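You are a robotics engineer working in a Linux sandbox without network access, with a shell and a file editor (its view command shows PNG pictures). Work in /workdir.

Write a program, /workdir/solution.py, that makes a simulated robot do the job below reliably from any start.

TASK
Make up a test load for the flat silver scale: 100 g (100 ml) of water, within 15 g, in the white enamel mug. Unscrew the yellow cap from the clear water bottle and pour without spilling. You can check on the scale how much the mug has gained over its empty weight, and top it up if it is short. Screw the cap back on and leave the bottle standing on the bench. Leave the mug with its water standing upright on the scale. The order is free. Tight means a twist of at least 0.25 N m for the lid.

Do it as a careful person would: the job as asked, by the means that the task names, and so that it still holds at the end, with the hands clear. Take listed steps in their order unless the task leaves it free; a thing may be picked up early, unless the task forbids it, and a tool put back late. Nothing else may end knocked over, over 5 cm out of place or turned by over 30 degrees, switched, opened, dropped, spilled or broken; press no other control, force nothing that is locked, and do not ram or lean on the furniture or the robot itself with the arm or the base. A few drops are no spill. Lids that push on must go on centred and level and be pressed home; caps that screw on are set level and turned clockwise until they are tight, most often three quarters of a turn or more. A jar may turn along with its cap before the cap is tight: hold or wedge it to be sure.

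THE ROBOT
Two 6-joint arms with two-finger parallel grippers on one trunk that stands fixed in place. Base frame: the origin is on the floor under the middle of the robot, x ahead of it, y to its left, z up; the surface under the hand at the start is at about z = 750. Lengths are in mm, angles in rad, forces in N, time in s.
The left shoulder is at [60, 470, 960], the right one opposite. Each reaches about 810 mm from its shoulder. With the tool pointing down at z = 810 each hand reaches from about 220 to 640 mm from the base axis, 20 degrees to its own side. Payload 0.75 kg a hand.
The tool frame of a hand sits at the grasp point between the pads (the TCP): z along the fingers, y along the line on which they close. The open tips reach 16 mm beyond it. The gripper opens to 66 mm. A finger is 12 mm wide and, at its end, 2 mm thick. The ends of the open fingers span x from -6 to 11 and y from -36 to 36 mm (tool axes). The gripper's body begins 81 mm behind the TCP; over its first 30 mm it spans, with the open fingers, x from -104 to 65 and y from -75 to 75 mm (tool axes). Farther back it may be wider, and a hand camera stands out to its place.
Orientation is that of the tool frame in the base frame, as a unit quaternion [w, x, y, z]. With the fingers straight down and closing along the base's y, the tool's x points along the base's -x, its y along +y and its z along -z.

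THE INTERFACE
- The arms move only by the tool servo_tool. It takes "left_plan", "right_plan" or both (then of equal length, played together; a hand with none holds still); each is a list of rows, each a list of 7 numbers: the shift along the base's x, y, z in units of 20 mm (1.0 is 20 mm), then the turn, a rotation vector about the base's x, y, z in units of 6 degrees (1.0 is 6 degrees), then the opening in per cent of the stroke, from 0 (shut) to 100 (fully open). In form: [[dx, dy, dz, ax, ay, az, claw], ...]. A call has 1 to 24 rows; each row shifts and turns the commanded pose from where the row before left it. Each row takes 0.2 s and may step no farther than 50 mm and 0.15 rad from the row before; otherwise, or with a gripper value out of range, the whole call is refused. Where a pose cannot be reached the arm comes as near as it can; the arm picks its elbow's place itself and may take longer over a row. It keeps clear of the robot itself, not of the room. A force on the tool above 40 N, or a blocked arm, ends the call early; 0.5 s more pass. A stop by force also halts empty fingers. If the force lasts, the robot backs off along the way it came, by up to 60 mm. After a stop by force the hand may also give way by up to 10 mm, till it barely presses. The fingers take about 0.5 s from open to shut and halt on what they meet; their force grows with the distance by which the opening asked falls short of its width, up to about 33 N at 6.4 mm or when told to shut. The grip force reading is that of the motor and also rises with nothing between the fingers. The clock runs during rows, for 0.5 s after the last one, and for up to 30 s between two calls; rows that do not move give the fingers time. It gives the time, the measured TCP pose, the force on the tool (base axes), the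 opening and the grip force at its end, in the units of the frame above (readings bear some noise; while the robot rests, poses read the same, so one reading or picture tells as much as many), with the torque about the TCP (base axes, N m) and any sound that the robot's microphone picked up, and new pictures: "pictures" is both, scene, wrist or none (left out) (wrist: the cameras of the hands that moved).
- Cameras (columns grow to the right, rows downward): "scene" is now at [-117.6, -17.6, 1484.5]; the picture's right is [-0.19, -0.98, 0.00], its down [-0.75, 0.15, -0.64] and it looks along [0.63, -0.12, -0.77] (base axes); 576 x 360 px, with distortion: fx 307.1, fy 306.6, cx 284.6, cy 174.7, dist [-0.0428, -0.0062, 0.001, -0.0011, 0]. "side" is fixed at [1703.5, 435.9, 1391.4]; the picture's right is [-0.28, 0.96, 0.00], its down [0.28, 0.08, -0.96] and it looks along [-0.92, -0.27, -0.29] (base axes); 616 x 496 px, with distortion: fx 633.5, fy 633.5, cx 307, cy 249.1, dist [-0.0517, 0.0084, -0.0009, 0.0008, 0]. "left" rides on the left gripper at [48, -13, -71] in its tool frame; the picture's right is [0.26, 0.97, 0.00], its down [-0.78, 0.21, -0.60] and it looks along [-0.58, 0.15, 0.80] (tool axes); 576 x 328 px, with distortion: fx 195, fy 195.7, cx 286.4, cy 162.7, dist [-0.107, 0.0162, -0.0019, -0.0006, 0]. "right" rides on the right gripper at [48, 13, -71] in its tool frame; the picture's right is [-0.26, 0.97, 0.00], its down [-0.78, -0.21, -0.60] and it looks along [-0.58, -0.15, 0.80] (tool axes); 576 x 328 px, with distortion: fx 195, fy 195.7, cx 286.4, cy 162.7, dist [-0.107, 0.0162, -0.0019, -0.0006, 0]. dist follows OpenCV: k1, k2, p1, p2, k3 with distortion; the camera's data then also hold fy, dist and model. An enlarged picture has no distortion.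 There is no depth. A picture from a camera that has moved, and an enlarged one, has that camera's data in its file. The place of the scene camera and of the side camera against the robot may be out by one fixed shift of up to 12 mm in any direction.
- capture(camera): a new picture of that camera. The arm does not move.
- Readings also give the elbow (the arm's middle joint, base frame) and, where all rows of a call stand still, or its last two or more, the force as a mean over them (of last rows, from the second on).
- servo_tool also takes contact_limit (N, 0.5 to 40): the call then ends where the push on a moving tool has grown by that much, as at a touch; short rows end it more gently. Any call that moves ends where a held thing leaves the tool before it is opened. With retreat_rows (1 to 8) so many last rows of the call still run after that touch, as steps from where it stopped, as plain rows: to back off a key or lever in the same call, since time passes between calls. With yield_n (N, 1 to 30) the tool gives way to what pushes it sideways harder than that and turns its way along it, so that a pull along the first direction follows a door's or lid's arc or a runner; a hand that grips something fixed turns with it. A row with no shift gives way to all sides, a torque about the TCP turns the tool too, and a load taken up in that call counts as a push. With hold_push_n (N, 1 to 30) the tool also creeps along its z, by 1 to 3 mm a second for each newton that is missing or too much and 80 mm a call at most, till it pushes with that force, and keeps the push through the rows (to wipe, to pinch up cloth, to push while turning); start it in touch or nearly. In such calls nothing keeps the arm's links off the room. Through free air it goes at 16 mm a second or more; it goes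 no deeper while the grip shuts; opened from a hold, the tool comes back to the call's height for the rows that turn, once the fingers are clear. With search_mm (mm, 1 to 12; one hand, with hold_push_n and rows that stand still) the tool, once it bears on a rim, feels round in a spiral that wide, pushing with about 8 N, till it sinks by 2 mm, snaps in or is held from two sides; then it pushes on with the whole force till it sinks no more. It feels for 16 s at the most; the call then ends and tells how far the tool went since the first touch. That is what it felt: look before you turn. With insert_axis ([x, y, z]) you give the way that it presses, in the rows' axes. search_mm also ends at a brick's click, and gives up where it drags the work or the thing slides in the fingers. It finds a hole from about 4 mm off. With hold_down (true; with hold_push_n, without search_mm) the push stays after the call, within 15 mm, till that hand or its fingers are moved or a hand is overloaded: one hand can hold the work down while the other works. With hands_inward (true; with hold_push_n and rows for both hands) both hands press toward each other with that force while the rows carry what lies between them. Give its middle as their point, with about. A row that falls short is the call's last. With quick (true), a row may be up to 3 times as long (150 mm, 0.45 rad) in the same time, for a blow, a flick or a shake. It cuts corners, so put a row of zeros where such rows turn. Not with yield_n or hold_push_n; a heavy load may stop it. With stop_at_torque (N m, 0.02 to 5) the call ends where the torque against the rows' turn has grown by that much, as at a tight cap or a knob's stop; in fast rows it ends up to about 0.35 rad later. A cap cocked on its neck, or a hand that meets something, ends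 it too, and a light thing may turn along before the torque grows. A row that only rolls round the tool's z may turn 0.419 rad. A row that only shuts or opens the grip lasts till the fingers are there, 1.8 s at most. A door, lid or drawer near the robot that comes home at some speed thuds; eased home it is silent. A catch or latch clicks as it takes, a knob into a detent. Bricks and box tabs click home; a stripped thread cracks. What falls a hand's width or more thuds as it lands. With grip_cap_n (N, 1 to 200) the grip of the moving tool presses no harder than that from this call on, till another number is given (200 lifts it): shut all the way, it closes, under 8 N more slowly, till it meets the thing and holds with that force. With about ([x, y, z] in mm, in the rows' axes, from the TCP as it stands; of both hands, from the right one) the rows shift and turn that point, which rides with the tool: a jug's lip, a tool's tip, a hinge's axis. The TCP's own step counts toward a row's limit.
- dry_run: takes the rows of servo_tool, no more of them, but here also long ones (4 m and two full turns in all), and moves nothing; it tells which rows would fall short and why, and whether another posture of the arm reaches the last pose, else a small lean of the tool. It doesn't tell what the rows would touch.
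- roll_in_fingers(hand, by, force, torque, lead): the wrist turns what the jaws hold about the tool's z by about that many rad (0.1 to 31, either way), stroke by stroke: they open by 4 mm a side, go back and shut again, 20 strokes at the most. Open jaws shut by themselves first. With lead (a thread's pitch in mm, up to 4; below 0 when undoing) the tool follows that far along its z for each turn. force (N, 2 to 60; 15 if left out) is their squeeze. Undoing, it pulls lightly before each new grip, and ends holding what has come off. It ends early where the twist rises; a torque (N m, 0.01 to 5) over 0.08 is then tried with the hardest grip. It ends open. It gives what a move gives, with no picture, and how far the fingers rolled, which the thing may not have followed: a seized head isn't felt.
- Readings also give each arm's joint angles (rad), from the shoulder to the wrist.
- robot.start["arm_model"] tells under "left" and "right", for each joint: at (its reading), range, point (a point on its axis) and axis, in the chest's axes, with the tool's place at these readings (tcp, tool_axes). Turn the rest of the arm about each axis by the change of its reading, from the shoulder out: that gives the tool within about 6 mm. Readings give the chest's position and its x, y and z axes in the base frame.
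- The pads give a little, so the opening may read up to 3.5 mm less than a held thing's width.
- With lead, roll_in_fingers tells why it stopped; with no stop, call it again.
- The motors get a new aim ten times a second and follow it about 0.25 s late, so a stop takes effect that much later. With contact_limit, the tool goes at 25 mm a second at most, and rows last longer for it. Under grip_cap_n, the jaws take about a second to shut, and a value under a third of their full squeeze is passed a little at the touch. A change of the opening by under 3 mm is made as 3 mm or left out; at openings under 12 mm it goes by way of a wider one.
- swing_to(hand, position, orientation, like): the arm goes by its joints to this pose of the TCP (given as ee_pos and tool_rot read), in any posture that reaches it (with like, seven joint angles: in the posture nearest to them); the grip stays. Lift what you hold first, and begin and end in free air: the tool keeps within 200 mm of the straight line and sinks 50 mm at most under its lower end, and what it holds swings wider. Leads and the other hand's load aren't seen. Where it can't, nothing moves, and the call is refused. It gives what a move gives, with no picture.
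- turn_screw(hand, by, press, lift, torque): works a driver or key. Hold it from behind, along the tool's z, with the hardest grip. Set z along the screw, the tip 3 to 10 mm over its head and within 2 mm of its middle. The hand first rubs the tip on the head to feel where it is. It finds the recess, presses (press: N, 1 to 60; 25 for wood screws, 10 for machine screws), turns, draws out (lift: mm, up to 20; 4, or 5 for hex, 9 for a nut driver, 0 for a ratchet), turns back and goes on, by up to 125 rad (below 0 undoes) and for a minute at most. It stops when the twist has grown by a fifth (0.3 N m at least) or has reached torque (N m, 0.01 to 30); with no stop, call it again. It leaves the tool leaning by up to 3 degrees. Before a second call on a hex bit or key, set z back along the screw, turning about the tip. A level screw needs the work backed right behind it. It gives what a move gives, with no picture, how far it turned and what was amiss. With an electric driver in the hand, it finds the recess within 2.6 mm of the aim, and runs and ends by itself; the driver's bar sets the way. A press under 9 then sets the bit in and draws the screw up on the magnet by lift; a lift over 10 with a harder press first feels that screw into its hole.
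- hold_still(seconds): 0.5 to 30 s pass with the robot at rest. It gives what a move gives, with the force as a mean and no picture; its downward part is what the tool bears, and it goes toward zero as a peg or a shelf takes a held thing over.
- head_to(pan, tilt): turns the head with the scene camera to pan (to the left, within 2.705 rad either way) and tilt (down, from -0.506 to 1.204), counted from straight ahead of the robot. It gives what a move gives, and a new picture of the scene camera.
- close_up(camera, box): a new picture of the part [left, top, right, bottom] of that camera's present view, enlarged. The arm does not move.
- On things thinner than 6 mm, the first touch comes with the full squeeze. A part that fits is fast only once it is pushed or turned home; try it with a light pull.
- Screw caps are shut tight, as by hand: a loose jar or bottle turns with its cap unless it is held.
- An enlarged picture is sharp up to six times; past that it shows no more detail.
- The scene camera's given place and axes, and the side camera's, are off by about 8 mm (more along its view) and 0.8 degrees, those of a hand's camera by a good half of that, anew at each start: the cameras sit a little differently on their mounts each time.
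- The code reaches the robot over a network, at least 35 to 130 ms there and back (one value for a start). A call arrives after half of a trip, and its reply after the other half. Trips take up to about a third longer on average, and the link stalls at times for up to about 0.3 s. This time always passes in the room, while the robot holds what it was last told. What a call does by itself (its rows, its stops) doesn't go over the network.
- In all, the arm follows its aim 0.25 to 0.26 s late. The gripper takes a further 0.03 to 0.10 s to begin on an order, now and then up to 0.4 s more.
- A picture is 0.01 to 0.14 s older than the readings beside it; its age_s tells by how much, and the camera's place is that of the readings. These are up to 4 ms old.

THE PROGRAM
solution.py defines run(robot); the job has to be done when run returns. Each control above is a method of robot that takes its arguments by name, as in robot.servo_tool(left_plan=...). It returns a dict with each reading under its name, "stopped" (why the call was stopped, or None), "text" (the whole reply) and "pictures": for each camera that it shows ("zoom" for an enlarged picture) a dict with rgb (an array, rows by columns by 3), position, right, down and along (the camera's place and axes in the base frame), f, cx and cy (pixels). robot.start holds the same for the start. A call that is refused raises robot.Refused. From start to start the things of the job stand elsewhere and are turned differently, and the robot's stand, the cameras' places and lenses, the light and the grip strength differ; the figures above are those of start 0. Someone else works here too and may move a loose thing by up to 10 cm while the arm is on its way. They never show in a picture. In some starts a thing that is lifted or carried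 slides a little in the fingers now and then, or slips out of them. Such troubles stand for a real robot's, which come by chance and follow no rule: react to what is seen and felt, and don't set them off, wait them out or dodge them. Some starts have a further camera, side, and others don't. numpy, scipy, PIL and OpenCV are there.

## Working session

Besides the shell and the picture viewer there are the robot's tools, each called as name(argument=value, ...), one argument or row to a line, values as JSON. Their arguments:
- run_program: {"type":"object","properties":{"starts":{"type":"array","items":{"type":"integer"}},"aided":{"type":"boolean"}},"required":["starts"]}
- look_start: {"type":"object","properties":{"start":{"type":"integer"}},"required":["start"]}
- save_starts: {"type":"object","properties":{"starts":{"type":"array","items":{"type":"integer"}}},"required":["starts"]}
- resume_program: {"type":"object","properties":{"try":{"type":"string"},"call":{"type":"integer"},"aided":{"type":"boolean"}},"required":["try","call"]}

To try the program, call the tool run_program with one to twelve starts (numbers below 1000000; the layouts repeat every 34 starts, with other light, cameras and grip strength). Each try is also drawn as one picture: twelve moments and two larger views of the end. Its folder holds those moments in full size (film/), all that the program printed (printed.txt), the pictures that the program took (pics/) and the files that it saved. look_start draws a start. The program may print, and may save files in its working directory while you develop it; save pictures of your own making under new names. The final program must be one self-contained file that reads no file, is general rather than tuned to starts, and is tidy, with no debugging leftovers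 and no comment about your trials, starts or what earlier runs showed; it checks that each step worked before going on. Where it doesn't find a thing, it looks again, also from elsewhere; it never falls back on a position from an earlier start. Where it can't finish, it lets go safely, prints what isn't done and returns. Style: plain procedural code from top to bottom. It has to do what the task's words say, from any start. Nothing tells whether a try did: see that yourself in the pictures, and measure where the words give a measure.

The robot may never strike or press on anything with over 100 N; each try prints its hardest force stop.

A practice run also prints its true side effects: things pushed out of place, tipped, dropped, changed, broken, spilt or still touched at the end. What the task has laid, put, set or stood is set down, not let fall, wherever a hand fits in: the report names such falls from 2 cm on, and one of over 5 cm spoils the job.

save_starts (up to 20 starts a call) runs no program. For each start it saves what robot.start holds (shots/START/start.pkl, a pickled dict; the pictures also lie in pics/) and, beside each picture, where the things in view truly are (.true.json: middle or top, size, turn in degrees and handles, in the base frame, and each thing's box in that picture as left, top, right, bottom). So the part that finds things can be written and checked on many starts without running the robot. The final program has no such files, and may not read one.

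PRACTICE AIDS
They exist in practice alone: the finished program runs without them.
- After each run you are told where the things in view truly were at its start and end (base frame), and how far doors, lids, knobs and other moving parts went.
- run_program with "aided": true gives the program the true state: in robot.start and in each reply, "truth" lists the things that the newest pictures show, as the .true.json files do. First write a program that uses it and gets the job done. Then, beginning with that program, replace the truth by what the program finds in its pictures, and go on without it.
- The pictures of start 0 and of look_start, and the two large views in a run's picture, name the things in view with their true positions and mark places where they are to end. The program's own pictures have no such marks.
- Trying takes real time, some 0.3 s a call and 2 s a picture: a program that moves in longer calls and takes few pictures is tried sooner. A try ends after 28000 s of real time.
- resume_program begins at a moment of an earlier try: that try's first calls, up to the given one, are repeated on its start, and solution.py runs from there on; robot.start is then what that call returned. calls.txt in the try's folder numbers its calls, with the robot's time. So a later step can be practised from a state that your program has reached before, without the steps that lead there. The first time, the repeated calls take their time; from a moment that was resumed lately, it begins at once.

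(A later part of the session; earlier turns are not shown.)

```bash
cd /workdir/dev; wc -l p*.py; cat p1_core.py
```

```text
  417 p1_core.py
  247 p2_see.py
  210 p3_plan.py
  532 p4_task.py
    9 pics.py
 1415 total
"""Weigh out 100 g of water from a screw-cap bottle into a mug on a scale.

The arms first calibrate themselves on the grain of the bench. The mug is set on
the scale, the left hand holds the bottle and pours, and the right hand works the
cap and reads the scale with its camera. Lengths are in mm, angles in rad.
"""
import itertools

import cv2
import numpy as np
from scipy.optimize import least_squares
from scipy.spatial.transform import Rotation

WATER = 100  # grams to pour
BENCH = 750.0
UP = np.array([0.0, 0.0, 1.0])
DEG = np.pi / 180
HANDS = ("left", "right")
REAL_JOINTS = [0, 1, 3, 4, 5, 6]
PITCH = 3.0  # of the cap's thread
WRIST = 200.0  # from the TCP back to the middle of the wrist
FRICTION_LAG = np.array([0.0015, 0.016, 0.005, 0.002, 0.003, 0.0005])

ARMS = {}  # per hand: kinematics, friction state and grip order
ERRORS = {}  # per camera: its mount's shift and turn, and before them a hand's six joint offsets
NOW = {}  # the newest readings, and how far the job has got
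HELD = {}  # per hand that carries something: its name, the fingers' width and a pose in which it can be set down


class Stuck(Exception):
    """A step that cannot be done."""


# ---------------------------------------------------------------- kinematics

def turn(vector):
    return Rotation.from_rotvec(vector).as_matrix()


def turn_of(matrix):
    return Rotation.from_matrix(matrix).as_rotvec()


def norm(vector):
    return float(np.linalg.norm(vector))


def at(point, z):
    return np.array([point[0], point[1], z], float)


def heading(yaw):
    return np.array([np.cos(yaw), np.sin(yaw), 0.0])


def tool(yaw, tilt=0.0, roll=0.0):
    """Fingers down, then leant by tilt toward the heading yaw, then rolled."""
    return turn(UP * yaw) @ turn([0, -tilt, 0]) @ np.diag([-1.0, 1, -1]) @ turn(UP * roll)


def set_up_arms(start):
    NOW.clear()
    HELD.clear()
    NOW.update(start)
    ERRORS.update(left=np.zeros(12), right=np.zeros(12), scene=np.zeros(6))
    chest = np.array(start["chest position"])
    for hand in HANDS:
        model = start["arm_model"][hand]
        axes = np.array(model["axis"])[REAL_JOINTS]
        ARMS[hand] = {
            "at": np.array(model["at"])[REAL_JOINTS],
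            "range": np.array(model["range"])[REAL_JOINTS],
            "points": np.array(model["point"])[REAL_JOINTS] + chest,
            "axes": axes / np.linalg.norm(axes, axis=1)[:, None],
            "tcp": np.array(model["tcp"]) + chest,
            "tool": Rotation.from_matrix(np.array(model["tool_axes"]).T).as_matrix(),
            "first picture": start["pictures"][hand],
            "lag": np.zeros(6),
            "grip": 100.0,
        }


def forward(hand, q):
    """The TCP, the tool's axes, the Jacobian and the joints' places at angles q."""
    arm = ARMS[hand]
    R, t, axes, points = np.eye(3), np.zeros(3), [], []
    for axis, point, Q in zip(arm["axes"], arm["points"], turn(arm["axes"] * (q - arm["at"])[:, None])):
        axes.append(R @ axis)
        points.append(R @ point + t)
        t = t + R @ (point - Q @ point)
        R = R @ Q
    p, axes, points = R @ arm["tcp"] + t, np.array(axes), np.array(points)
    return p, R @ arm["tool"], np.vstack([np.cross(axes, p - points).T, axes.T]), points


def inverse(hand, p, R, q):
    """Joint readings near q that truly put the tool at (p, R), or None. A straight wrist keeps its roll."""
    limits = ARMS[hand]["range"] + [0.03, -0.03]
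    weight, keep, first = np.array([1, 1, 1, 200, 200, 200.0]), np.array([0, 0, 0, 60.0, 0, 0]), q
    for _ in range(40):
        here, axes, jacobian, _ = forward(hand, q + ERRORS[hand][:6])
        miss = np.r_[p - here, turn_of(R @ axes.T)] * weight
        jacobian = jacobian * weight[:, None]
        step = np.linalg.solve(jacobian.T @ jacobian + np.diag(keep + 9), jacobian.T @ miss + keep * (first - q))
        q, last = np.clip(q + step * min(1, 0.4 / (np.abs(step).max() + 1e-9)), *limits.T), q
        if norm(q - last) < 1e-4:
            break
    return q if norm(miss) < 8 else None


def posture(hand, p, R):
    """Joint readings for a pose, with the elbow up and the forearm rolled least, or None."""
    arm = ARMS[hand]
    way = p - WRIST * R[:, 2] - arm["points"][1]
    if norm(way) > 600:
        return None
    half_bend = np.arccos(norm(way) / 606)
    q = np.array([np.arctan2(way[1], way[0]) * arm["axes"][0, 2],
                  79 * DEG - np.arcsin(way[2] / norm(way)) - half_bend, 11 * DEG + 2 * half_bend, 0, 0, 0])
    _, axes, jacobian, _ = forward(hand, q)
    M = axes.T @ R
    roll = np.arctan(M[1, 2] / (M[0, 2] + 1e-9))
    M = turn(-UP * roll) @ M
    q[3:] = np.array([roll, np.arctan2(M[0, 2], M[2, 2]), np.arctan2(M[1, 0], M[1, 1])])
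    q[3:] *= np.sign((jacobian[3:, 3:] * axes[:, [2, 1, 2]]).sum(0))
    return inverse(hand, p, R, q - ERRORS[hand][:6])


def angles(hand):
    return np.array(NOW[hand + "_joint angles"])[REAL_JOINTS]


def pose(hand):
    """Where the tool truly is."""
    return forward(hand, angles(hand) + ERRORS[hand][:6])[:2]


def bearing(hand, point):
    """The yaw of the line from a shoulder to a point."""
    way = point - ARMS[hand]["points"][1]
    return float(np.arctan2(way[1], way[0]))


def width(hand):
    return NOW[hand + "_grip_width"]


# -------------------------------------------------------------------- motion

def act(control, **arguments):
    reply = control(**arguments)
    NOW.update(reply)
    return reply


def send(robot, hand, steps, **options):
    """Play steps (shift and turn, base axes) as rows. Returns why it was stopped, or None."""
    rows = []
    for step in steps:
        count = int(max(norm(step[:3]) / 48, norm(step[3:]) / 0.14)) + 1
        row = np.r_[step[:3] / 20, step[3:] / (6 * DEG)] / count
        rows += [row.tolist() + [ARMS[hand]["grip"]]] * count
    for first in range(0, len(rows), 24):
        stopped = act(robot.servo_tool, **{hand + "_plan": rows[first:first + 24]}, **options)["stopped"]
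        if hand in HELD and width(hand) < 0.4 * HELD[hand]["width"]:
            raise Stuck("the %s slipped out of the %s hand" % (HELD.pop(hand)["name"], hand))
        if stopped:
            return stopped
    return None


def follow(robot, hand, path, **options):
    """Lead the joints along a path of readings, each ahead of it by its friction lag."""
    arm = ARMS[hand]
    last, lag, steps = angles(hand), arm["lag"], []
    p, R = forward(hand, last + lag)[:2]
    lengths = np.abs(np.array(path) - last).max(0)
    for q in path:
        lag = np.clip(lag + 6 * (lengths > 0.0015) * (q - last), -FRICTION_LAG, FRICTION_LAG)
        next_p, next_R = forward(hand, q + lag)[:2]
        steps.append(np.r_[next_p - p, turn_of(next_R @ R.T)])
        p, R, last = next_p, next_R, q
    stopped = send(robot, hand, steps, **options)
    lag = lag + (last - angles(hand)) * (lengths < 0.06)  # after a long way, what is left over is sag
    arm["lag"] = np.clip(lag, -FRICTION_LAG, FRICTION_LAG) * (not stopped)
    return stopped


def relax(robot, hand):
    """Take back the lead that the joints have over their friction, so that the hand does not creep."""
    (p, R), (led_p, led_R) = [forward(hand, angles(hand) + lag)[:2] for lag in (0, ARMS[hand]["lag"])]
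    ARMS[hand]["lag"] = np.zeros(6)
    send(robot, hand, [np.r_[p - led_p, turn_of(R @ led_R.T)]])


def eased(count):
    """Fractions of a move, one for each row, that start and end gently."""
    even = np.arange(1, count + 1) / count
    return even - 0.6 * np.sin(2 * np.pi * even) / (2 * np.pi)


def trace(hand, poses):
    """The joint readings from here along a list of poses."""
    path, q = [], angles(hand)
    for p, R in poses:
        q = inverse(hand, p, R, q)
        if q is None:
            raise Stuck("the %s hand cannot reach %s" % (hand, np.round(p)))
        path.append(q)
    return path


def line(hand, start, end, fractions):
    """Poses on the straight line between two; the tool also turns along with the arm."""
    first, last = [turn(-UP * bearing(hand, p)) @ R for p, R in (start, end)]
    spin = turn_of(last @ first.T)
    points = [start[0] + (end[0] - start[0]) * s for s in fractions]
    return [(p, turn(UP * bearing(hand, p)) @ turn(spin * s) @ first) for p, s in zip(points, fractions)]


def move(robot, hand, p, R, speed=120.0):
    """Go straight to a pose; a degree of turn counts as 4 mm. Returns why it was stopped, or None."""
    here, axes = pose(hand)
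    count = int(max(norm(p - here), 4 * norm(turn_of(R @ axes.T)) / DEG) / (0.2 * speed)) + 1
    return follow(robot, hand, trace(hand, line(hand, (here, axes), (p, R), eased(count))))


def swing(robot, hand, q, speed=180.0):
    """Go to joint readings q, each joint turning evenly; slower after a stop."""
    for _ in range(3):
        last = angles(hand)
        count = int(max(np.abs(q - last) * [600, 600, 500, 200, 200, 120]) / (0.2 * speed)) + 1
        stopped = follow(robot, hand, [last + (q - last) * s for s in eased(count)])
        if not stopped and np.abs(q - angles(hand)).max() < 20 * DEG:
            return
        speed /= 2
    raise Stuck("the %s arm did not get round: %s" % (hand, stopped))


def reach(robot, hand, p, R, speed=120.0, within=3.0):
    """Move to a pose and correct what friction and load leave over; slower after a stop."""
    stops = 0
    for attempt in range(14):
        stopped = move(robot, hand, p, R, speed / 2 ** stops)
        stops += bool(stopped)
        if stops > 2:
            raise Stuck("the %s arm was stopped: %s" % (hand, stopped))
        here, axes = pose(hand)
        if max(norm(p - here), 100 * norm(turn_of(R @ axes.T))) < within + 0.7 * max(attempt - 5, 0):
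            return
    raise Stuck("the %s hand did not get to its aim" % hand)


def twist(robot, by, rate=40 * DEG, **options):
    """Roll the right hand alone, clockwise from above, and sink it by the thread's pitch."""
    axis = forward("right", angles("right"))[1][:, 2]
    count = int(abs(by) / (0.2 * rate)) + 1
    step = np.r_[-UP * PITCH / (2 * np.pi), axis] * by / count
    return send(robot, "right", [step] * count, **options)


def grip(robot, hand, opening, **options):
    """Order an opening in mm; returns the one that the fingers came to."""
    ARMS[hand]["grip"] = float(np.clip(opening / 0.66, 0, 100))
    send(robot, hand, [np.zeros(6)] * 2, **options)
    return width(hand)


# ------------------------------------------------------------------- cameras

def view_of(picture, camera, q):
    """A picture with its camera, put right by the calibration; q are a hand's joint readings."""
    view = {"rgb": picture["rgb"], "picture": picture, "camera": camera, "q": q,
            "place": np.array(picture["position"], float),
            "axes": np.array([picture["right"], picture["down"], picture["along"]], float).T,
            "focal": np.array([picture["f"], picture.get("fy", picture["f"])]),
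            "centre": np.array([picture["cx"], picture["cy"]]),
            "dist": np.array(picture.get("dist", np.zeros(5)))}
    error = ERRORS[camera]
    p, R = true_p, true_R = np.zeros(3), np.eye(3)
    if camera in HANDS:
        p, R = forward(camera, q)[:2]
        true_p, true_R = forward(camera, q + error[:6])[:2]
    view["place"] = true_p + true_R @ (R.T @ (view["place"] - p) + error[-6:-3])
    view["axes"] = true_R @ turn(error[-3:]) @ R.T @ view["axes"]
    return view


def look(robot, camera):
    picture = robot.capture(camera=camera)["pictures"][camera]
    return view_of(picture, camera, angles(camera) if camera in HANDS else None)


def project(view, points):
    """Pixels of points; NaN for those that the lens cannot show."""
    d = (np.asarray(points, float) - view["place"]) @ view["axes"]
    depth = np.where(d[..., 2] > 1, d[..., 2], np.nan)
    x, y = d[..., 0] / depth, d[..., 1] / depth
    r = x * x + y * y
    k = view["dist"]
    gain = np.where(r < (6.0 if view["camera"] in HANDS else 2.0), 1 + k[0] * r + k[1] * r * r, np.nan)
    bent = np.stack([x * gain + 2 * k[2] * x * y + k[3] * (r + 2 * x * x),
                     y * gain + 2 * k[3] * x * y + k[2] * (r + 2 * y * y)], -1)
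    return bent * view["focal"] + view["centre"]


def colours(view, points):
    """The picture's colours at a table of points; black where they are out of view."""
    pixels = np.nan_to_num(project(view, points), nan=-9).astype(np.float32)
    return cv2.remap(view["rgb"], pixels, None, cv2.INTER_LINEAR).astype(np.float32)


def lens_at(hand, q):
    """What a hand's camera would see at joint readings q, as a view without a new picture."""
    first = ARMS[hand]["first picture"]
    p, R = forward(hand, q)[:2]
    carry = R @ ARMS[hand]["tool"].T
    moved = {name: carry @ first[name] for name in ("right", "down", "along")}
    return view_of(dict(first, position=p + carry @ (first["position"] - ARMS[hand]["tcp"]), **moved), hand, q)


def look_close(robot, hand, point, radius):
    """An enlarged view of a ball round a point; the whole view if that lies outside it."""
    lens = lens_at(hand, angles(hand))
    pixels = project(lens, point + radius * np.vstack([lens["axes"].T, -lens["axes"].T]))
    size = np.array(lens["rgb"].shape[1::-1])
    if np.isnan(pixels).any() or (pixels.mean(0) < 0).any() or (pixels.mean(0) > size).any():
        return look(robot, hand)
    box = np.r_[np.maximum(pixels.min(0), 0), np.minimum(pixels.max(0) + 1, size)].astype(int)
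    return view_of(robot.close_up(camera=hand, box=box.tolist())["pictures"]["zoom"], hand, angles(hand))


def grid(low, high, step, z):
    x, y = np.meshgrid(np.arange(low[0], high[0], step), np.arange(low[1], high[1], step), indexing="ij")
    return np.stack([x, y, np.full_like(x, z)], -1)


# --------------------------------------------------------------- calibration

def grain(view, points):
    """The wood grain that a view shows at a grid of bench points, and where it shows any."""
    rgb = colours(view, points)
    grey = rgb.mean(2)
    wood = (grey > 55) & (rgb[..., 0] > rgb[..., 2] * 1.12) & (rgb[..., 2] > rgb[..., 0] * 0.3)
    wood = cv2.morphologyEx(wood.astype(np.uint8), cv2.MORPH_CLOSE, np.ones((9, 9)))
    sight = view["place"] - points
    wood = cv2.erode(wood, np.ones((5, 5))) * (sight[..., 2] > 0.42 * np.linalg.norm(sight, axis=2))
    wood = wood.astype(np.float32)
    fine, broad = [cv2.GaussianBlur(np.log(grey + 5) * wood, (0, 0), s) / (cv2.GaussianBlur(wood, (0, 0), s) + 1e-4)
                   for s in (1.2, 6)]
    return (fine - broad) * wood, wood


def match_grain(first, second, points, span, half=16):
    """Pairs of bench points at which two views show the same grain, up to span cells apart."""
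    (a, wood_a), (b, wood_b) = first, second
    b = np.pad(b, span)
    step = points[1, 0, 0] - points[0, 0, 0]
    pairs = []
    for i in range(half, a.shape[0] - half, int(48 / step)):
        for j in range(half, a.shape[1] - half, int(48 / step)):
            patch = np.s_[i - half:i + half, j - half:j + half]
            if not wood_a[i, j] or wood_a[patch].mean() < 0.9 or wood_b[patch].mean() < 0.7:
                continue
            fit = cv2.matchTemplate(b[i - half:i + half + 2 * span, j - half:j + half + 2 * span], a[patch],
                                    cv2.TM_CCOEFF_NORMED)
            u, v = np.unravel_index(fit.argmax(), fit.shape)
            if fit[u, v] > 0.5 and min(u, v) > 0 and max(u, v) < 2 * span:
                peak = [(c[0] - c[2]) / (2 * (c[0] + c[2] - 2 * c[1]) - 1e-9)
                        for c in (fit[u - 1:u + 2, v], fit[u, v - 1:v + 2])]
                pairs.append([points[i, j], points[i, j] + step * np.r_[np.add(peak, [u - span, v - span]), 0]])
    pairs = np.array(pairs)
    if len(pairs) < 8:
        return pairs[:0]
    agree = cv2.findHomography(pairs[:, 0, :2].copy(), pairs[:, 1, :2].copy(), cv2.RANSAC, 1.5 * step)[1][:, 0] > 0
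    return pairs[agree] if agree.sum() >= 8 else pairs[:0]


def renewed(views):
    return [view_of(view["picture"], view["camera"], view["q"]) for view in views]


def calibration_misfit(errors, views, owners, rays):
    """How far apart matched rays meet the bench, and how unlikely the errors are."""
    ERRORS.update(zip(("left", "right", "scene"), np.split(errors.copy(), [12, 24])))
    views = renewed(views)
    places = np.array([view["place"] for view in views])[owners]
    ways = np.einsum("nkij,nkj->nki", np.array([view["axes"] for view in views])[owners], rays)
    lengths = (BENCH - places[..., 2]) / ways[..., 2]
    spots = places + ways * lengths[..., None]
    apart = (spots[:, 0, :2] - spots[:, 1, :2]) * (350 / lengths.mean(1))[:, None] ** 2
    usual = [0.025, 0.007, 0.007, 0.045, 0.04, 0.04, 4, 4, 4, 0.006, 0.006, 0.006] * 2 + [8] * 3 + [0.01] * 3
    return np.r_[apart.ravel(), 2 * errors / usual]


def calibrate(views):
    """Fit joint offsets and camera mounts so that all views agree on the bench's grain."""
    errors = np.r_[ERRORS["left"], ERRORS["right"], ERRORS["scene"]]
    for step, span in ((3.0, 28), (2.0, 10), (1.5, 4)):
        views = renewed(views)
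        points = grid((180, -600), (900, 600), step, BENCH)
        grains = [grain(view, points) for view in views]
        owners, rays = [], []
        for i in range(len(views)):
            for j in range(i):
                for pair in match_grain(grains[i], grains[j], points, span):
                    owners.append((i, j))
                    rays.append([(spot - views[k]["place"]) @ views[k]["axes"] for spot, k in zip(pair, (i, j))])
        if len(owners) < 50:
            return False
        owners, rays = np.array(owners), np.array(rays)
        rays /= np.linalg.norm(rays, axis=2)[..., None]
        errors = least_squares(calibration_misfit, errors, args=(views, owners, rays), x_scale="jac",
                               loss="soft_l1", f_scale=step, max_nfev=15).x
        misfit = calibration_misfit(errors, views, owners, rays)
    well_seen = [view["camera"] for k, view in enumerate(views) if (owners == k).sum() > 30]
    return np.median(np.abs(misfit)) < 1.0 and min(well_seen.count(hand) for hand in HANDS) >= 5
```

```bash
cd /workdir/dev; cat p4_task.py
```

```text
# ------------------------------------------------- getting about and looking

STATIONS = [(330, 300, 1030, -10, -10, 0), (420, 250, 1020, -45, -23, 0), (470, 130, 1030, -40, 5, -60),
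            (335, 50, 1020, -57, -5, -110), (390, 75, 1020, -50, 0, 70), (450, 110, 1030, -75, 25, 0),
            (250, 300, 1140, -45, -15, 0)]  # x, y, z, yaw, tilt and roll of the left hand; the right one mirrors them


def travel(robot, hand, p, R):
    """Swing through free air to a pose, rising over what is in the way."""
    start, goal = angles(hand), posture(hand, p, R)
    if goal is None:
        raise Stuck("the %s hand cannot reach %s" % (hand, np.round(p)))
    ends = [(forward(hand, q)[0], room(hand, q)) for q in (start, goal)]
    rise, routes = np.array([0, -DEG, 0, 0, 0, 0]), []
    for first, last in sorted(itertools.product((0, 10, 20, 35), repeat=2), key=sum):
        stops = [start, start + first * rise, goal + last * rise, goal]
        spare = min(room(hand, q) - min(35, *[gap_ + 0.3 * norm(forward(hand, q)[0] - end) for end, gap_ in ends])
                    for a, b in zip(stops, stops[1:]) for q in np.linspace(a, b, int(norm(b - a) / 0.06) + 1))
        routes.append((spare, stops))
        if spare > -5:
            break
    stops = max(routes, key=lambda route: route[0])[1]
    for a, b in zip(stops, stops[1:]):
        if norm(b - a) > 0:
            swing(robot, hand, b, speed=220)


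def park(robot, hand):
    """Hold a hand high on its own side, fingers down."""
    spot = np.array([320, 400 if hand == "left" else -400, 1060.0])
    travel(robot, hand, spot, tool(bearing(hand, spot)))


def survey(robot):
    """Pictures of the bench from both hands and the head, each time from somewhat elsewhere."""
    views, shift = [], NOW["surveys"] % 3 * np.array([-20, 20, 15])
    NOW["surveys"] += 1
    for hand, side in zip(HANDS, (1, -1)):
        for x, y, z, yaw, tilt, roll in STATIONS:
            station = (shift + [x, y, z]) * [1.0, side, 1], tool(yaw * side * DEG, tilt * DEG, roll * side * DEG)
            if posture(hand, *station) is not None:
                travel(robot, hand, *station)
                views.append(look(robot, hand))
        park(robot, hand)
    return views + [look(robot, "scene")]


def calibrate_arms(robot):
    """Survey the bench till the calibration fits; returns the views of the last survey."""
    views = []
    for _ in range(3):
        views = views[-15:] + survey(robot)
        if calibrate(views):
            NOW["calibrated"] = True
            return renewed(views[-15:])
    raise Stuck("the cameras could not be calibrated on the bench")


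def find_things(robot, views=None):
    """Find the bottle, the mug and the scale, in a new survey if need be."""
    for _ in range(3):
        THINGS.clear()
        views = views or survey(robot)
        cap, cap_strength = find_cap(views)
        scale, yaw, scale_strength = find_scale(views)
        mug, mug_strength = max((find_mug(views, z + MUG_HEIGHT) for z in (BENCH, PAN_Z)), key=lambda found: found[1])
        if cap_strength > 1.9 and scale_strength > 2 and mug_strength > 0.5:
            THINGS.update({"cap": cap, "mug": mug, "handle": find_handle(views, mug), "scale": scale,
                           "scale yaw": yaw, "views": views, "places seen": [cap, mug]})
            return
        views = None
    raise Stuck("the bottle, the mug and the scale were not all found")


def spot_mug(robot, hand):
    """Measure the mug with a hand's camera; returns how far it is from where it was thought to be."""
    view, old = look(robot, hand), THINGS["mug"]
    mug, share = fit_rim(view, find_mug([view], old[2], (old[:2] - 30, old[:2] + 30))[0])
    if share < 0.25 or norm(mug - old) > 25:
        raise Stuck("the mug is not where it was")
    THINGS["mug"] = mug
    return mug - old


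def spot_cap(robot, hand):
    """Measure the cap on the standing bottle with a hand's camera."""
    old = THINGS["cap"]
    view = look_close(robot, hand, old, 45)
    cap, share = fit_yellow(view, old, CAP_SHAPE, LEVEL)
    if share < 0.2 or norm(cap - old) > 25:
        raise Stuck("the bottle is not where it was")
    if hand == "left":  # from below, its camera tells the direction better than the distance
        ahead = pose(hand)[1][:, 2]
        cap = at(cap + ahead * ((old - cap) @ ahead), CAP_Z)
    elif is_yellow(colours(view, cap + circle(6)[None])).mean() < 0.55:
        raise Stuck("the cap is not on the bottle")
    THINGS["cap"] = cap


# ------------------------------------------------------- arranging the things

def take_hold(robot, hand, name, least, most):
    """Shut the fingers on a thing that is so many mm wide."""
    relax(robot, hand)
    if not least < grip(robot, hand, 0) < most:
        raise Stuck("the %s hand did not get hold of the %s" % (hand, name))
    HELD[hand] = {"name": name, "width": width(hand), "rest": pose(hand)}


def set_down(robot, hand, p, R):
    """Lower what a hand holds till it stands, with the tool at about this pose."""
    reach(robot, hand, p + 22 * UP, R, speed=70, within=6)
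    stalls = 0
    for _ in range(22):
        before = pose(hand)[0][2]
        move(robot, hand, at(p, before - 4), R, speed=25)
        after = pose(hand)[0][2]
        stalls = stalls + 1 if before - after < 1.5 else 0
        if stalls >= (2 if after < p[2] + 8 else 4):
            return
    raise Stuck("the %s hand found nothing to set its load on" % hand)


def release(robot, hand, opening):
    HELD.pop(hand, None)
    grip(robot, hand, opening)


def put_back(robot, hand):
    """Set what a hand holds down where it was taken, and open the hand."""
    if hand in HELD and norm(pose(hand)[0] - HELD[hand]["rest"][0]) > 15:
        p, R = HELD[hand]["rest"]
        reach(robot, hand, at(p, max(pose(hand)[0][2], p[2] + 22)), R, speed=100, within=10)
        set_down(robot, hand, p, R)
    release(robot, hand, 66)


def withdraw(robot, hand, by):
    """Draw a hand back along its fingers."""
    reach(robot, hand, *backed(pose(hand), by), speed=70, within=8)


def carry(robot, hand, leave, lift):
    """Lift what a hand holds, take it over and set it down."""
    start = pose(hand)
    height = max(start[0][2], leave[0][2]) + lift
    for p, R in (start, leave):
        reach(robot, hand, at(p, height), R, speed=80, within=6)
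    set_down(robot, hand, *leave)


def move_mug(robot, hand, take, leave):
    """Carry the mug by its rim from one pose of the hand to another."""
    grip(robot, hand, 44)
    travel(robot, hand, *backed(take, 85))
    for back in (80, 40):
        reach(robot, hand, *backed(take, back), speed=70, within=4)
        take = take[0] + spot_mug(robot, hand), take[1]
    reach(robot, hand, *take, speed=50, within=2)
    take_hold(robot, hand, "mug", 1, 10)
    carry(robot, hand, leave, 32)
    release(robot, hand, 36)
    spin = leave[1] @ take[1].T
    THINGS["mug"] = leave[0] + spin @ (THINGS["mug"] - take[0])
    THINGS["handle"] += turn_of(spin)[2]
    reach(robot, hand, *backed(leave, 70), speed=70, within=6)
    spot_mug(robot, hand)
    park(robot, hand)


def take_cap(robot, tilt, roll):
    """Bring the right hand to the cap on the bottle and grip it."""
    grip(robot, "right", 56)
    travel(robot, "right", *backed(cap_grip(THINGS["cap"], tilt, roll), 60))
    for back in (55, 30):
        reach(robot, "right", *backed(cap_grip(THINGS["cap"], tilt, roll), back), speed=70)
        spot_cap(robot, "right")
    reach(robot, "right", *cap_grip(THINGS["cap"], tilt, roll), speed=50, within=1.5)
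    take_hold(robot, "right", "cap", 26, 35)


def move_bottle(robot, goal):
    """Carry the shut bottle by its cap."""
    margin, tilt = plan_bottle(goal)
    if margin < 0:
        raise Stuck("the right hand cannot carry the bottle")
    take_cap(robot, tilt, 0)
    carry(robot, "right", cap_grip(goal, tilt), 22)
    release(robot, "right", 56)
    THINGS["cap"] = goal
    reach(robot, "right", *backed(cap_grip(goal, tilt), 55), speed=70, within=6)
    spot_cap(robot, "right")
    park(robot, "right")


def arrange(robot):
    """Get the mug on to the scale and the bottle to where both hands can work on it."""
    moved = False
    for _ in range(5):
        if norm(THINGS["mug"] - pan()) < 22:
            stand = plan_stand()
            if norm(stand - THINGS["cap"]) > 1:
                move_bottle(robot, stand)
            return
        plan = plan_mug(HANDS, pan())
        if plan[0] < 15 and not moved:
            plan = max(plan, plan_relay(), key=lambda option: option[0])
        aside = np.array([335, -400, CAP_Z])
        if plan[0] < 10 and norm(THINGS["cap"] - aside) > 100:
            spots = free_spots(aside[:2] - 45, aside[:2] + 90, 50, ("bottle",))
            if len(spots):
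                move_bottle(robot, at(min(spots, key=lambda spot: norm(spot - aside)), CAP_Z))
                continue
        if plan[0] < 0:
            break
        move_mug(robot, *plan[1:])
        moved = True
    raise Stuck("there is no way to bring the mug to the scale")


# -------------------------------------------------------------------- the cap

def hold_bottle(robot):
    """Grip the standing bottle round its waist with the left hand."""
    offset = side_slack(THINGS["cap"])[1]
    grip(robot, "left", 66)
    travel(robot, "left", *raised(backed(side_grip(THINGS["cap"], offset), 70), 140))
    spot_cap(robot, "left")
    for back in (70, 55):
        reach(robot, "left", *backed(side_grip(THINGS["cap"], offset), back), speed=70, within=2.5)
        spot_cap(robot, "left")
    reach(robot, "left", *backed(side_grip(THINGS["cap"], offset), 48), speed=40, within=1.5)
    reach(robot, "left", *side_grip(THINGS["cap"], offset), speed=35, within=2)
    take_hold(robot, "left", "bottle", 50, 64)


def lift_cap(robot):
    """Pull lightly on the cap; says whether it came off the bottle."""
    p, R = pose("right")
    before = p[2] - pose("left")[0][2]
    move(robot, "right", p + 22 * UP, R, speed=30)
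    came_off = pose("right")[0][2] - pose("left")[0][2] > before + 13
    if came_off:
        reach(robot, "right", p + 55 * UP, R, speed=70, within=8)
    else:
        move(robot, "right", at(p, CAP_Z + 6), R, speed=30)
    return came_off


def unscrew(robot):
    """Turn the cap off the held bottle and keep it in the right hand, above the neck."""
    for strokes in ([316], [60] * 5, [60] * 5):
        take_cap(robot, 0, 158 * DEG)
        NOW["shut"] = False
        for stroke in strokes:
            twist(robot, -stroke * DEG)
            if lift_cap(robot):
                return
        release(robot, "right", 56)
        withdraw(robot, "right", 50)
    raise Stuck("the cap did not come off")


def over_neck(R):
    """The pose from which the right hand's camera sees the open neck past the cap in its fingers."""
    return at(THINGS["cap"], RING_Z + 52) - 44 * R[:, 0], R


def spot_ring(robot, R):
    """Measure where the open bottle stands."""
    for _ in range(3):
        old = at(THINGS["cap"], RING_Z)
        reach(robot, "right", *over_neck(R), speed=70)
        ring, share = fit_ring(look_close(robot, "right", old, 45), old)
        if share > 0.3:
            THINGS["cap"] = at(ring, CAP_Z)
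            if norm(ring - old) < 8:
                return
    raise Stuck("the bottle's neck was not found")


def seat_cap(robot, R, nudge):
    """Set the cap on the neck; says whether it sank over it."""
    spot_ring(robot, R)
    p, axes = pose("right")
    guess = p + 4 * axes[:, 2]
    cap, share = fit_yellow(look_close(robot, "right", guess, 26), guess, LOOSE_CAP, np.eye(3))
    if share < 0.4:
        raise Stuck("the cap does not sit right in the fingers")
    goal = THINGS["cap"] + nudge + 2.4 * UP - R @ axes.T @ (cap - p)
    hover = max(goal[2] + 16, CAP_Z + 28)
    reach(robot, "right", at(goal, hover + 12), R, speed=50)
    reach(robot, "right", at(goal, hover), R, speed=40, within=1.2)
    for height in np.r_[np.linspace(hover, goal[2] + 6, 4)[1:], goal[2] + 1, goal[2] - 2]:
        move(robot, "right", at(goal, height), R, speed=20)
        if pose("right")[0][2] > height + 7.5:
            return False
    send(robot, "right", [np.r_[-2 * UP, 0, 0, 0]] * 2)
    return pose("right")[0][2] < goal[2] + 3


def tighten(robot):
    """Turn the cap clockwise till it is tight or the wrist is at its end; returns the turn and whether it is tight."""
    first = angles("right")[5]
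    twist(robot, 250 * DEG, stop_at_torque=0.35)
    for _ in range(60):
        tight = abs(NOW["right_ft_torque"][2]) > 0.55
        if tight or angles("right")[5] > 162 * DEG:
            break
        twist(robot, 6 * DEG)
    return angles("right")[5] - first, tight


def finish_cap(robot):
    """Take the cap on its thread in a fresh grip and turn it on, till it is tight in such a grip."""
    tight = False
    for _ in range(4):
        release(robot, "right", 56)
        withdraw(robot, "right", 50)
        if tight:
            NOW["shut"] = True
            return
        take_cap(robot, 0, -156 * DEG)
        tight = tighten(robot)[1]
    raise Stuck("the cap did not get tight")


def screw_on(robot):
    """Put the cap in the right hand on the open bottle, with the left one holding that, and tighten it."""
    put_back(robot, "left")
    R = tool(bearing("right", THINGS["cap"]), 0, -156 * DEG)
    travel(robot, "right", *over_neck(R))
    spot_ring(robot, R)
    hold = backed((at(THINGS["cap"], GRIP_Z), pose("left")[1]), GRIP_AHEAD)
    if pose("left")[0][2] > GRIP_Z + 35:  # the bottle has slipped down through the fingers
        withdraw(robot, "left", 60)
        reach(robot, "left", *backed(hold, 60), speed=70, within=2)
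    reach(robot, "left", *hold, speed=30, within=2)
    take_hold(robot, "left", "bottle", 50, 64)
    act(robot.hold_still, seconds=2)
    for attempt in range(8):
        if seat_cap(robot, R, 1.5 * (attempt > 1) * heading(2.4 * attempt)):
            seated = pose("right")[0][2]
            turned, tight = tighten(robot)
            if turned > 200 * DEG and (tight or pose("right")[0][2] < seated - 2):
                finish_cap(robot)
                return
            twist(robot, -turned)
        reach(robot, "right", pose("right")[0] + 35 * UP, R, speed=40, within=8)
    raise Stuck("the cap did not go on the neck")


def shut_bottle(robot):
    """Screw down a cap that lies loose on the neck or is only partly on its thread."""
    hold_bottle(robot)
    take_cap(robot, 0, -156 * DEG)
    if lift_cap(robot):
        screw_on(robot)
    else:
        finish_cap(robot)
    clear_hands(robot)


# ------------------------------------------------------------------ the water

def read_scale(robot):
    return read_display(look_close(robot, "right", display(), 45), THINGS["scale"], THINGS["scale yaw"])


def weigh(robot):
    """The scale's reading once it is steady."""
    last = None
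    for attempt in range(12):
        grams = read_scale(robot)
        if grams is None:
            reach(robot, "right", *watching(display(), nearer=(25, -25, 0)[attempt % 3]), within=10)
        elif last is not None and abs(grams - last) <= 1:
            return grams
        else:
            act(robot.hold_still, seconds=1.2)
        last = grams
    raise Stuck("the scale cannot be read")


def spot_neck(robot):
    """See how far the bottle has slid in the left hand."""
    p, R = pose("left")
    shift, strength = fit_neck(look_close(robot, "left", p + R @ RING, 50), p + R @ RING, R)
    if strength > 0.45:
        NOW["slid"] = (NOW["slid"] + shift) / 2


def tip_over(robot, yaw, start, end):
    """Tip the bottle smoothly from one angle to another."""
    tips = start + (end - start) * eased(int(abs(end - start) / 3) + 1)
    follow(robot, "left", trace("left", [pouring(yaw, tip) for tip in tips]))


def run_water(robot, yaw, tip, grams, target):
    """Tip the bottle on, step by step, till the scale is about to show the target; returns the last angle."""
    first, rate, then = grams, 0.0, NOW["clock"]
    while grams + 3 + 0.8 * rate < target and tip < 100:
        wanted = np.clip((target - grams) / 6, 2.5, 9)  # g/s
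        if grams < first + 2 and target - grams > 70:
            tip += 3 if tip < 54 else 1.5
            if tip % 6 < 1.5:
                spot_neck(robot)
        else:
            tip += max(wanted / 20 + 0.04 * (wanted - rate), -0.5)
        move(robot, "left", *pouring(yaw, tip), speed=60)
        new = read_scale(robot)
        if new is None or not -4 < new - grams < 40:
            break
        grams, rate, then = new, (new - grams) / (NOW["clock"] - then), NOW["clock"]
    move(robot, "left", *pouring(yaw, tip - 10), speed=200)
    return tip


def fill_mug(robot, yaw):
    """Pour from the bottle, upright beside the mug, till the mug has gained enough."""
    mug = THINGS["mug"]
    for higher in (110, 170):
        travel(robot, "right", *watching(mug, higher=higher))
        seen = find_mug([look(robot, "right"), look(robot, "scene")], mug[2], (mug[:2] - 50, mug[:2] + 50))[0]
        if norm(seen - mug) < 18:
            break
    else:
        raise Stuck("the mug is not where it was")
    reach(robot, "right", *watching(display()), within=10)
    grams = weigh(robot)
    if grams < 30:
        raise Stuck("the mug does not rest on the scale")
    empty, tip = NOW.setdefault("empty", grams), 0
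    try:
        for _ in range(8):
            NOW["gained"] = grams - empty
            if NOW["gained"] > WATER - 8:
                return
            if tip >= 90:
                break
            start = max(tip + 7, 30)
            tip_over(robot, yaw, tip, start)
            tip = run_water(robot, yaw, start, grams, empty + WATER) - 10
            grams = weigh(robot)
        raise Stuck("no more water came")
    finally:
        if "left" in HELD:
            tip_over(robot, yaw, tip, 0)


def pour(robot):
    """Take the open bottle to the mug, fill that, and bring the bottle back over its place."""
    NOW["slid"] = np.zeros(3)
    rest, yaw = HELD["left"]["rest"], plan_pour()
    park(robot, "right")
    try:
        reach(robot, "left", *raised(rest, 135), speed=70, within=10)
        reach(robot, "left", *pouring(yaw, 0), speed=100, within=10)
        fill_mug(robot, yaw)
    finally:
        park(robot, "right")
        if "left" in HELD:
            reach(robot, "left", *raised(rest, 135), speed=100, within=10)


# -------------------------------------------------------------------- the job

def clear_hands(robot):
    """Set down what the hands hold, open them and take them away."""
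    for hand in ("right", "left"):
        put_back(robot, hand)
        if "cap" in THINGS and room(hand, angles(hand)) < 30:
            withdraw(robot, hand, 70)
            reach(robot, hand, *raised(pose(hand), max(0, 960 - pose(hand)[0][2])), within=15)
        park(robot, hand)


def check(robot):
    """See that the cap is on the standing bottle, and weigh the mug with the hands clear."""
    travel(robot, "right", *backed(cap_grip(THINGS["cap"]), 60))
    spot_cap(robot, "right")
    travel(robot, "right", *raised(watching(display()), 60))
    NOW["gained"] = weigh(robot) - NOW["empty"]
    park(robot, "right")
    if NOW["gained"] < -20:
        raise Stuck("the mug does not rest on the scale")


def do_job(robot):
    """Look at the bench anew and do whatever is still to do."""
    if not NOW["shut"] and "right" in HELD and norm(pose("right")[0] - THINGS["cap"]) > 20:
        screw_on(robot)
    clear_hands(robot)
    find_things(robot, None if NOW["calibrated"] else calibrate_arms(robot))
    if not NOW["shut"]:
        shut_bottle(robot)
    arrange(robot)
    if NOW["gained"] < WATER - 10:
        hold_bottle(robot)
        unscrew(robot)
        try:
            pour(robot)
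        finally:
            screw_on(robot)
        clear_hands(robot)
    check(robot)
    if NOW["gained"] < WATER - 10:
        raise Stuck("the mug is short of water")


def run(robot):
    """Do the job, taking it up again after any trouble."""
    set_up_arms(robot.start)
    THINGS.clear()
    NOW.update(calibrated=False, surveys=0, shut=True, gained=0)
    for _ in range(6):
        try:
            do_job(robot)
            print("The mug on the scale has gained %d g, and the bottle stands shut." % NOW["gained"])
            if NOW["gained"] > WATER + 15:
                print("Not done: that is too much water.")
            return
        except (Stuck, robot.Refused) as trouble:
            print("Trouble:", trouble)
    try:
        clear_hands(robot)
    except (Stuck, robot.Refused) as trouble:
        print("The hands could not be cleared:", trouble)
    print("Not done: the mug has gained %d g of %d, and the bottle is %s."
          % (NOW["gained"], WATER, "shut" if NOW["shut"] else "not shut"))
```

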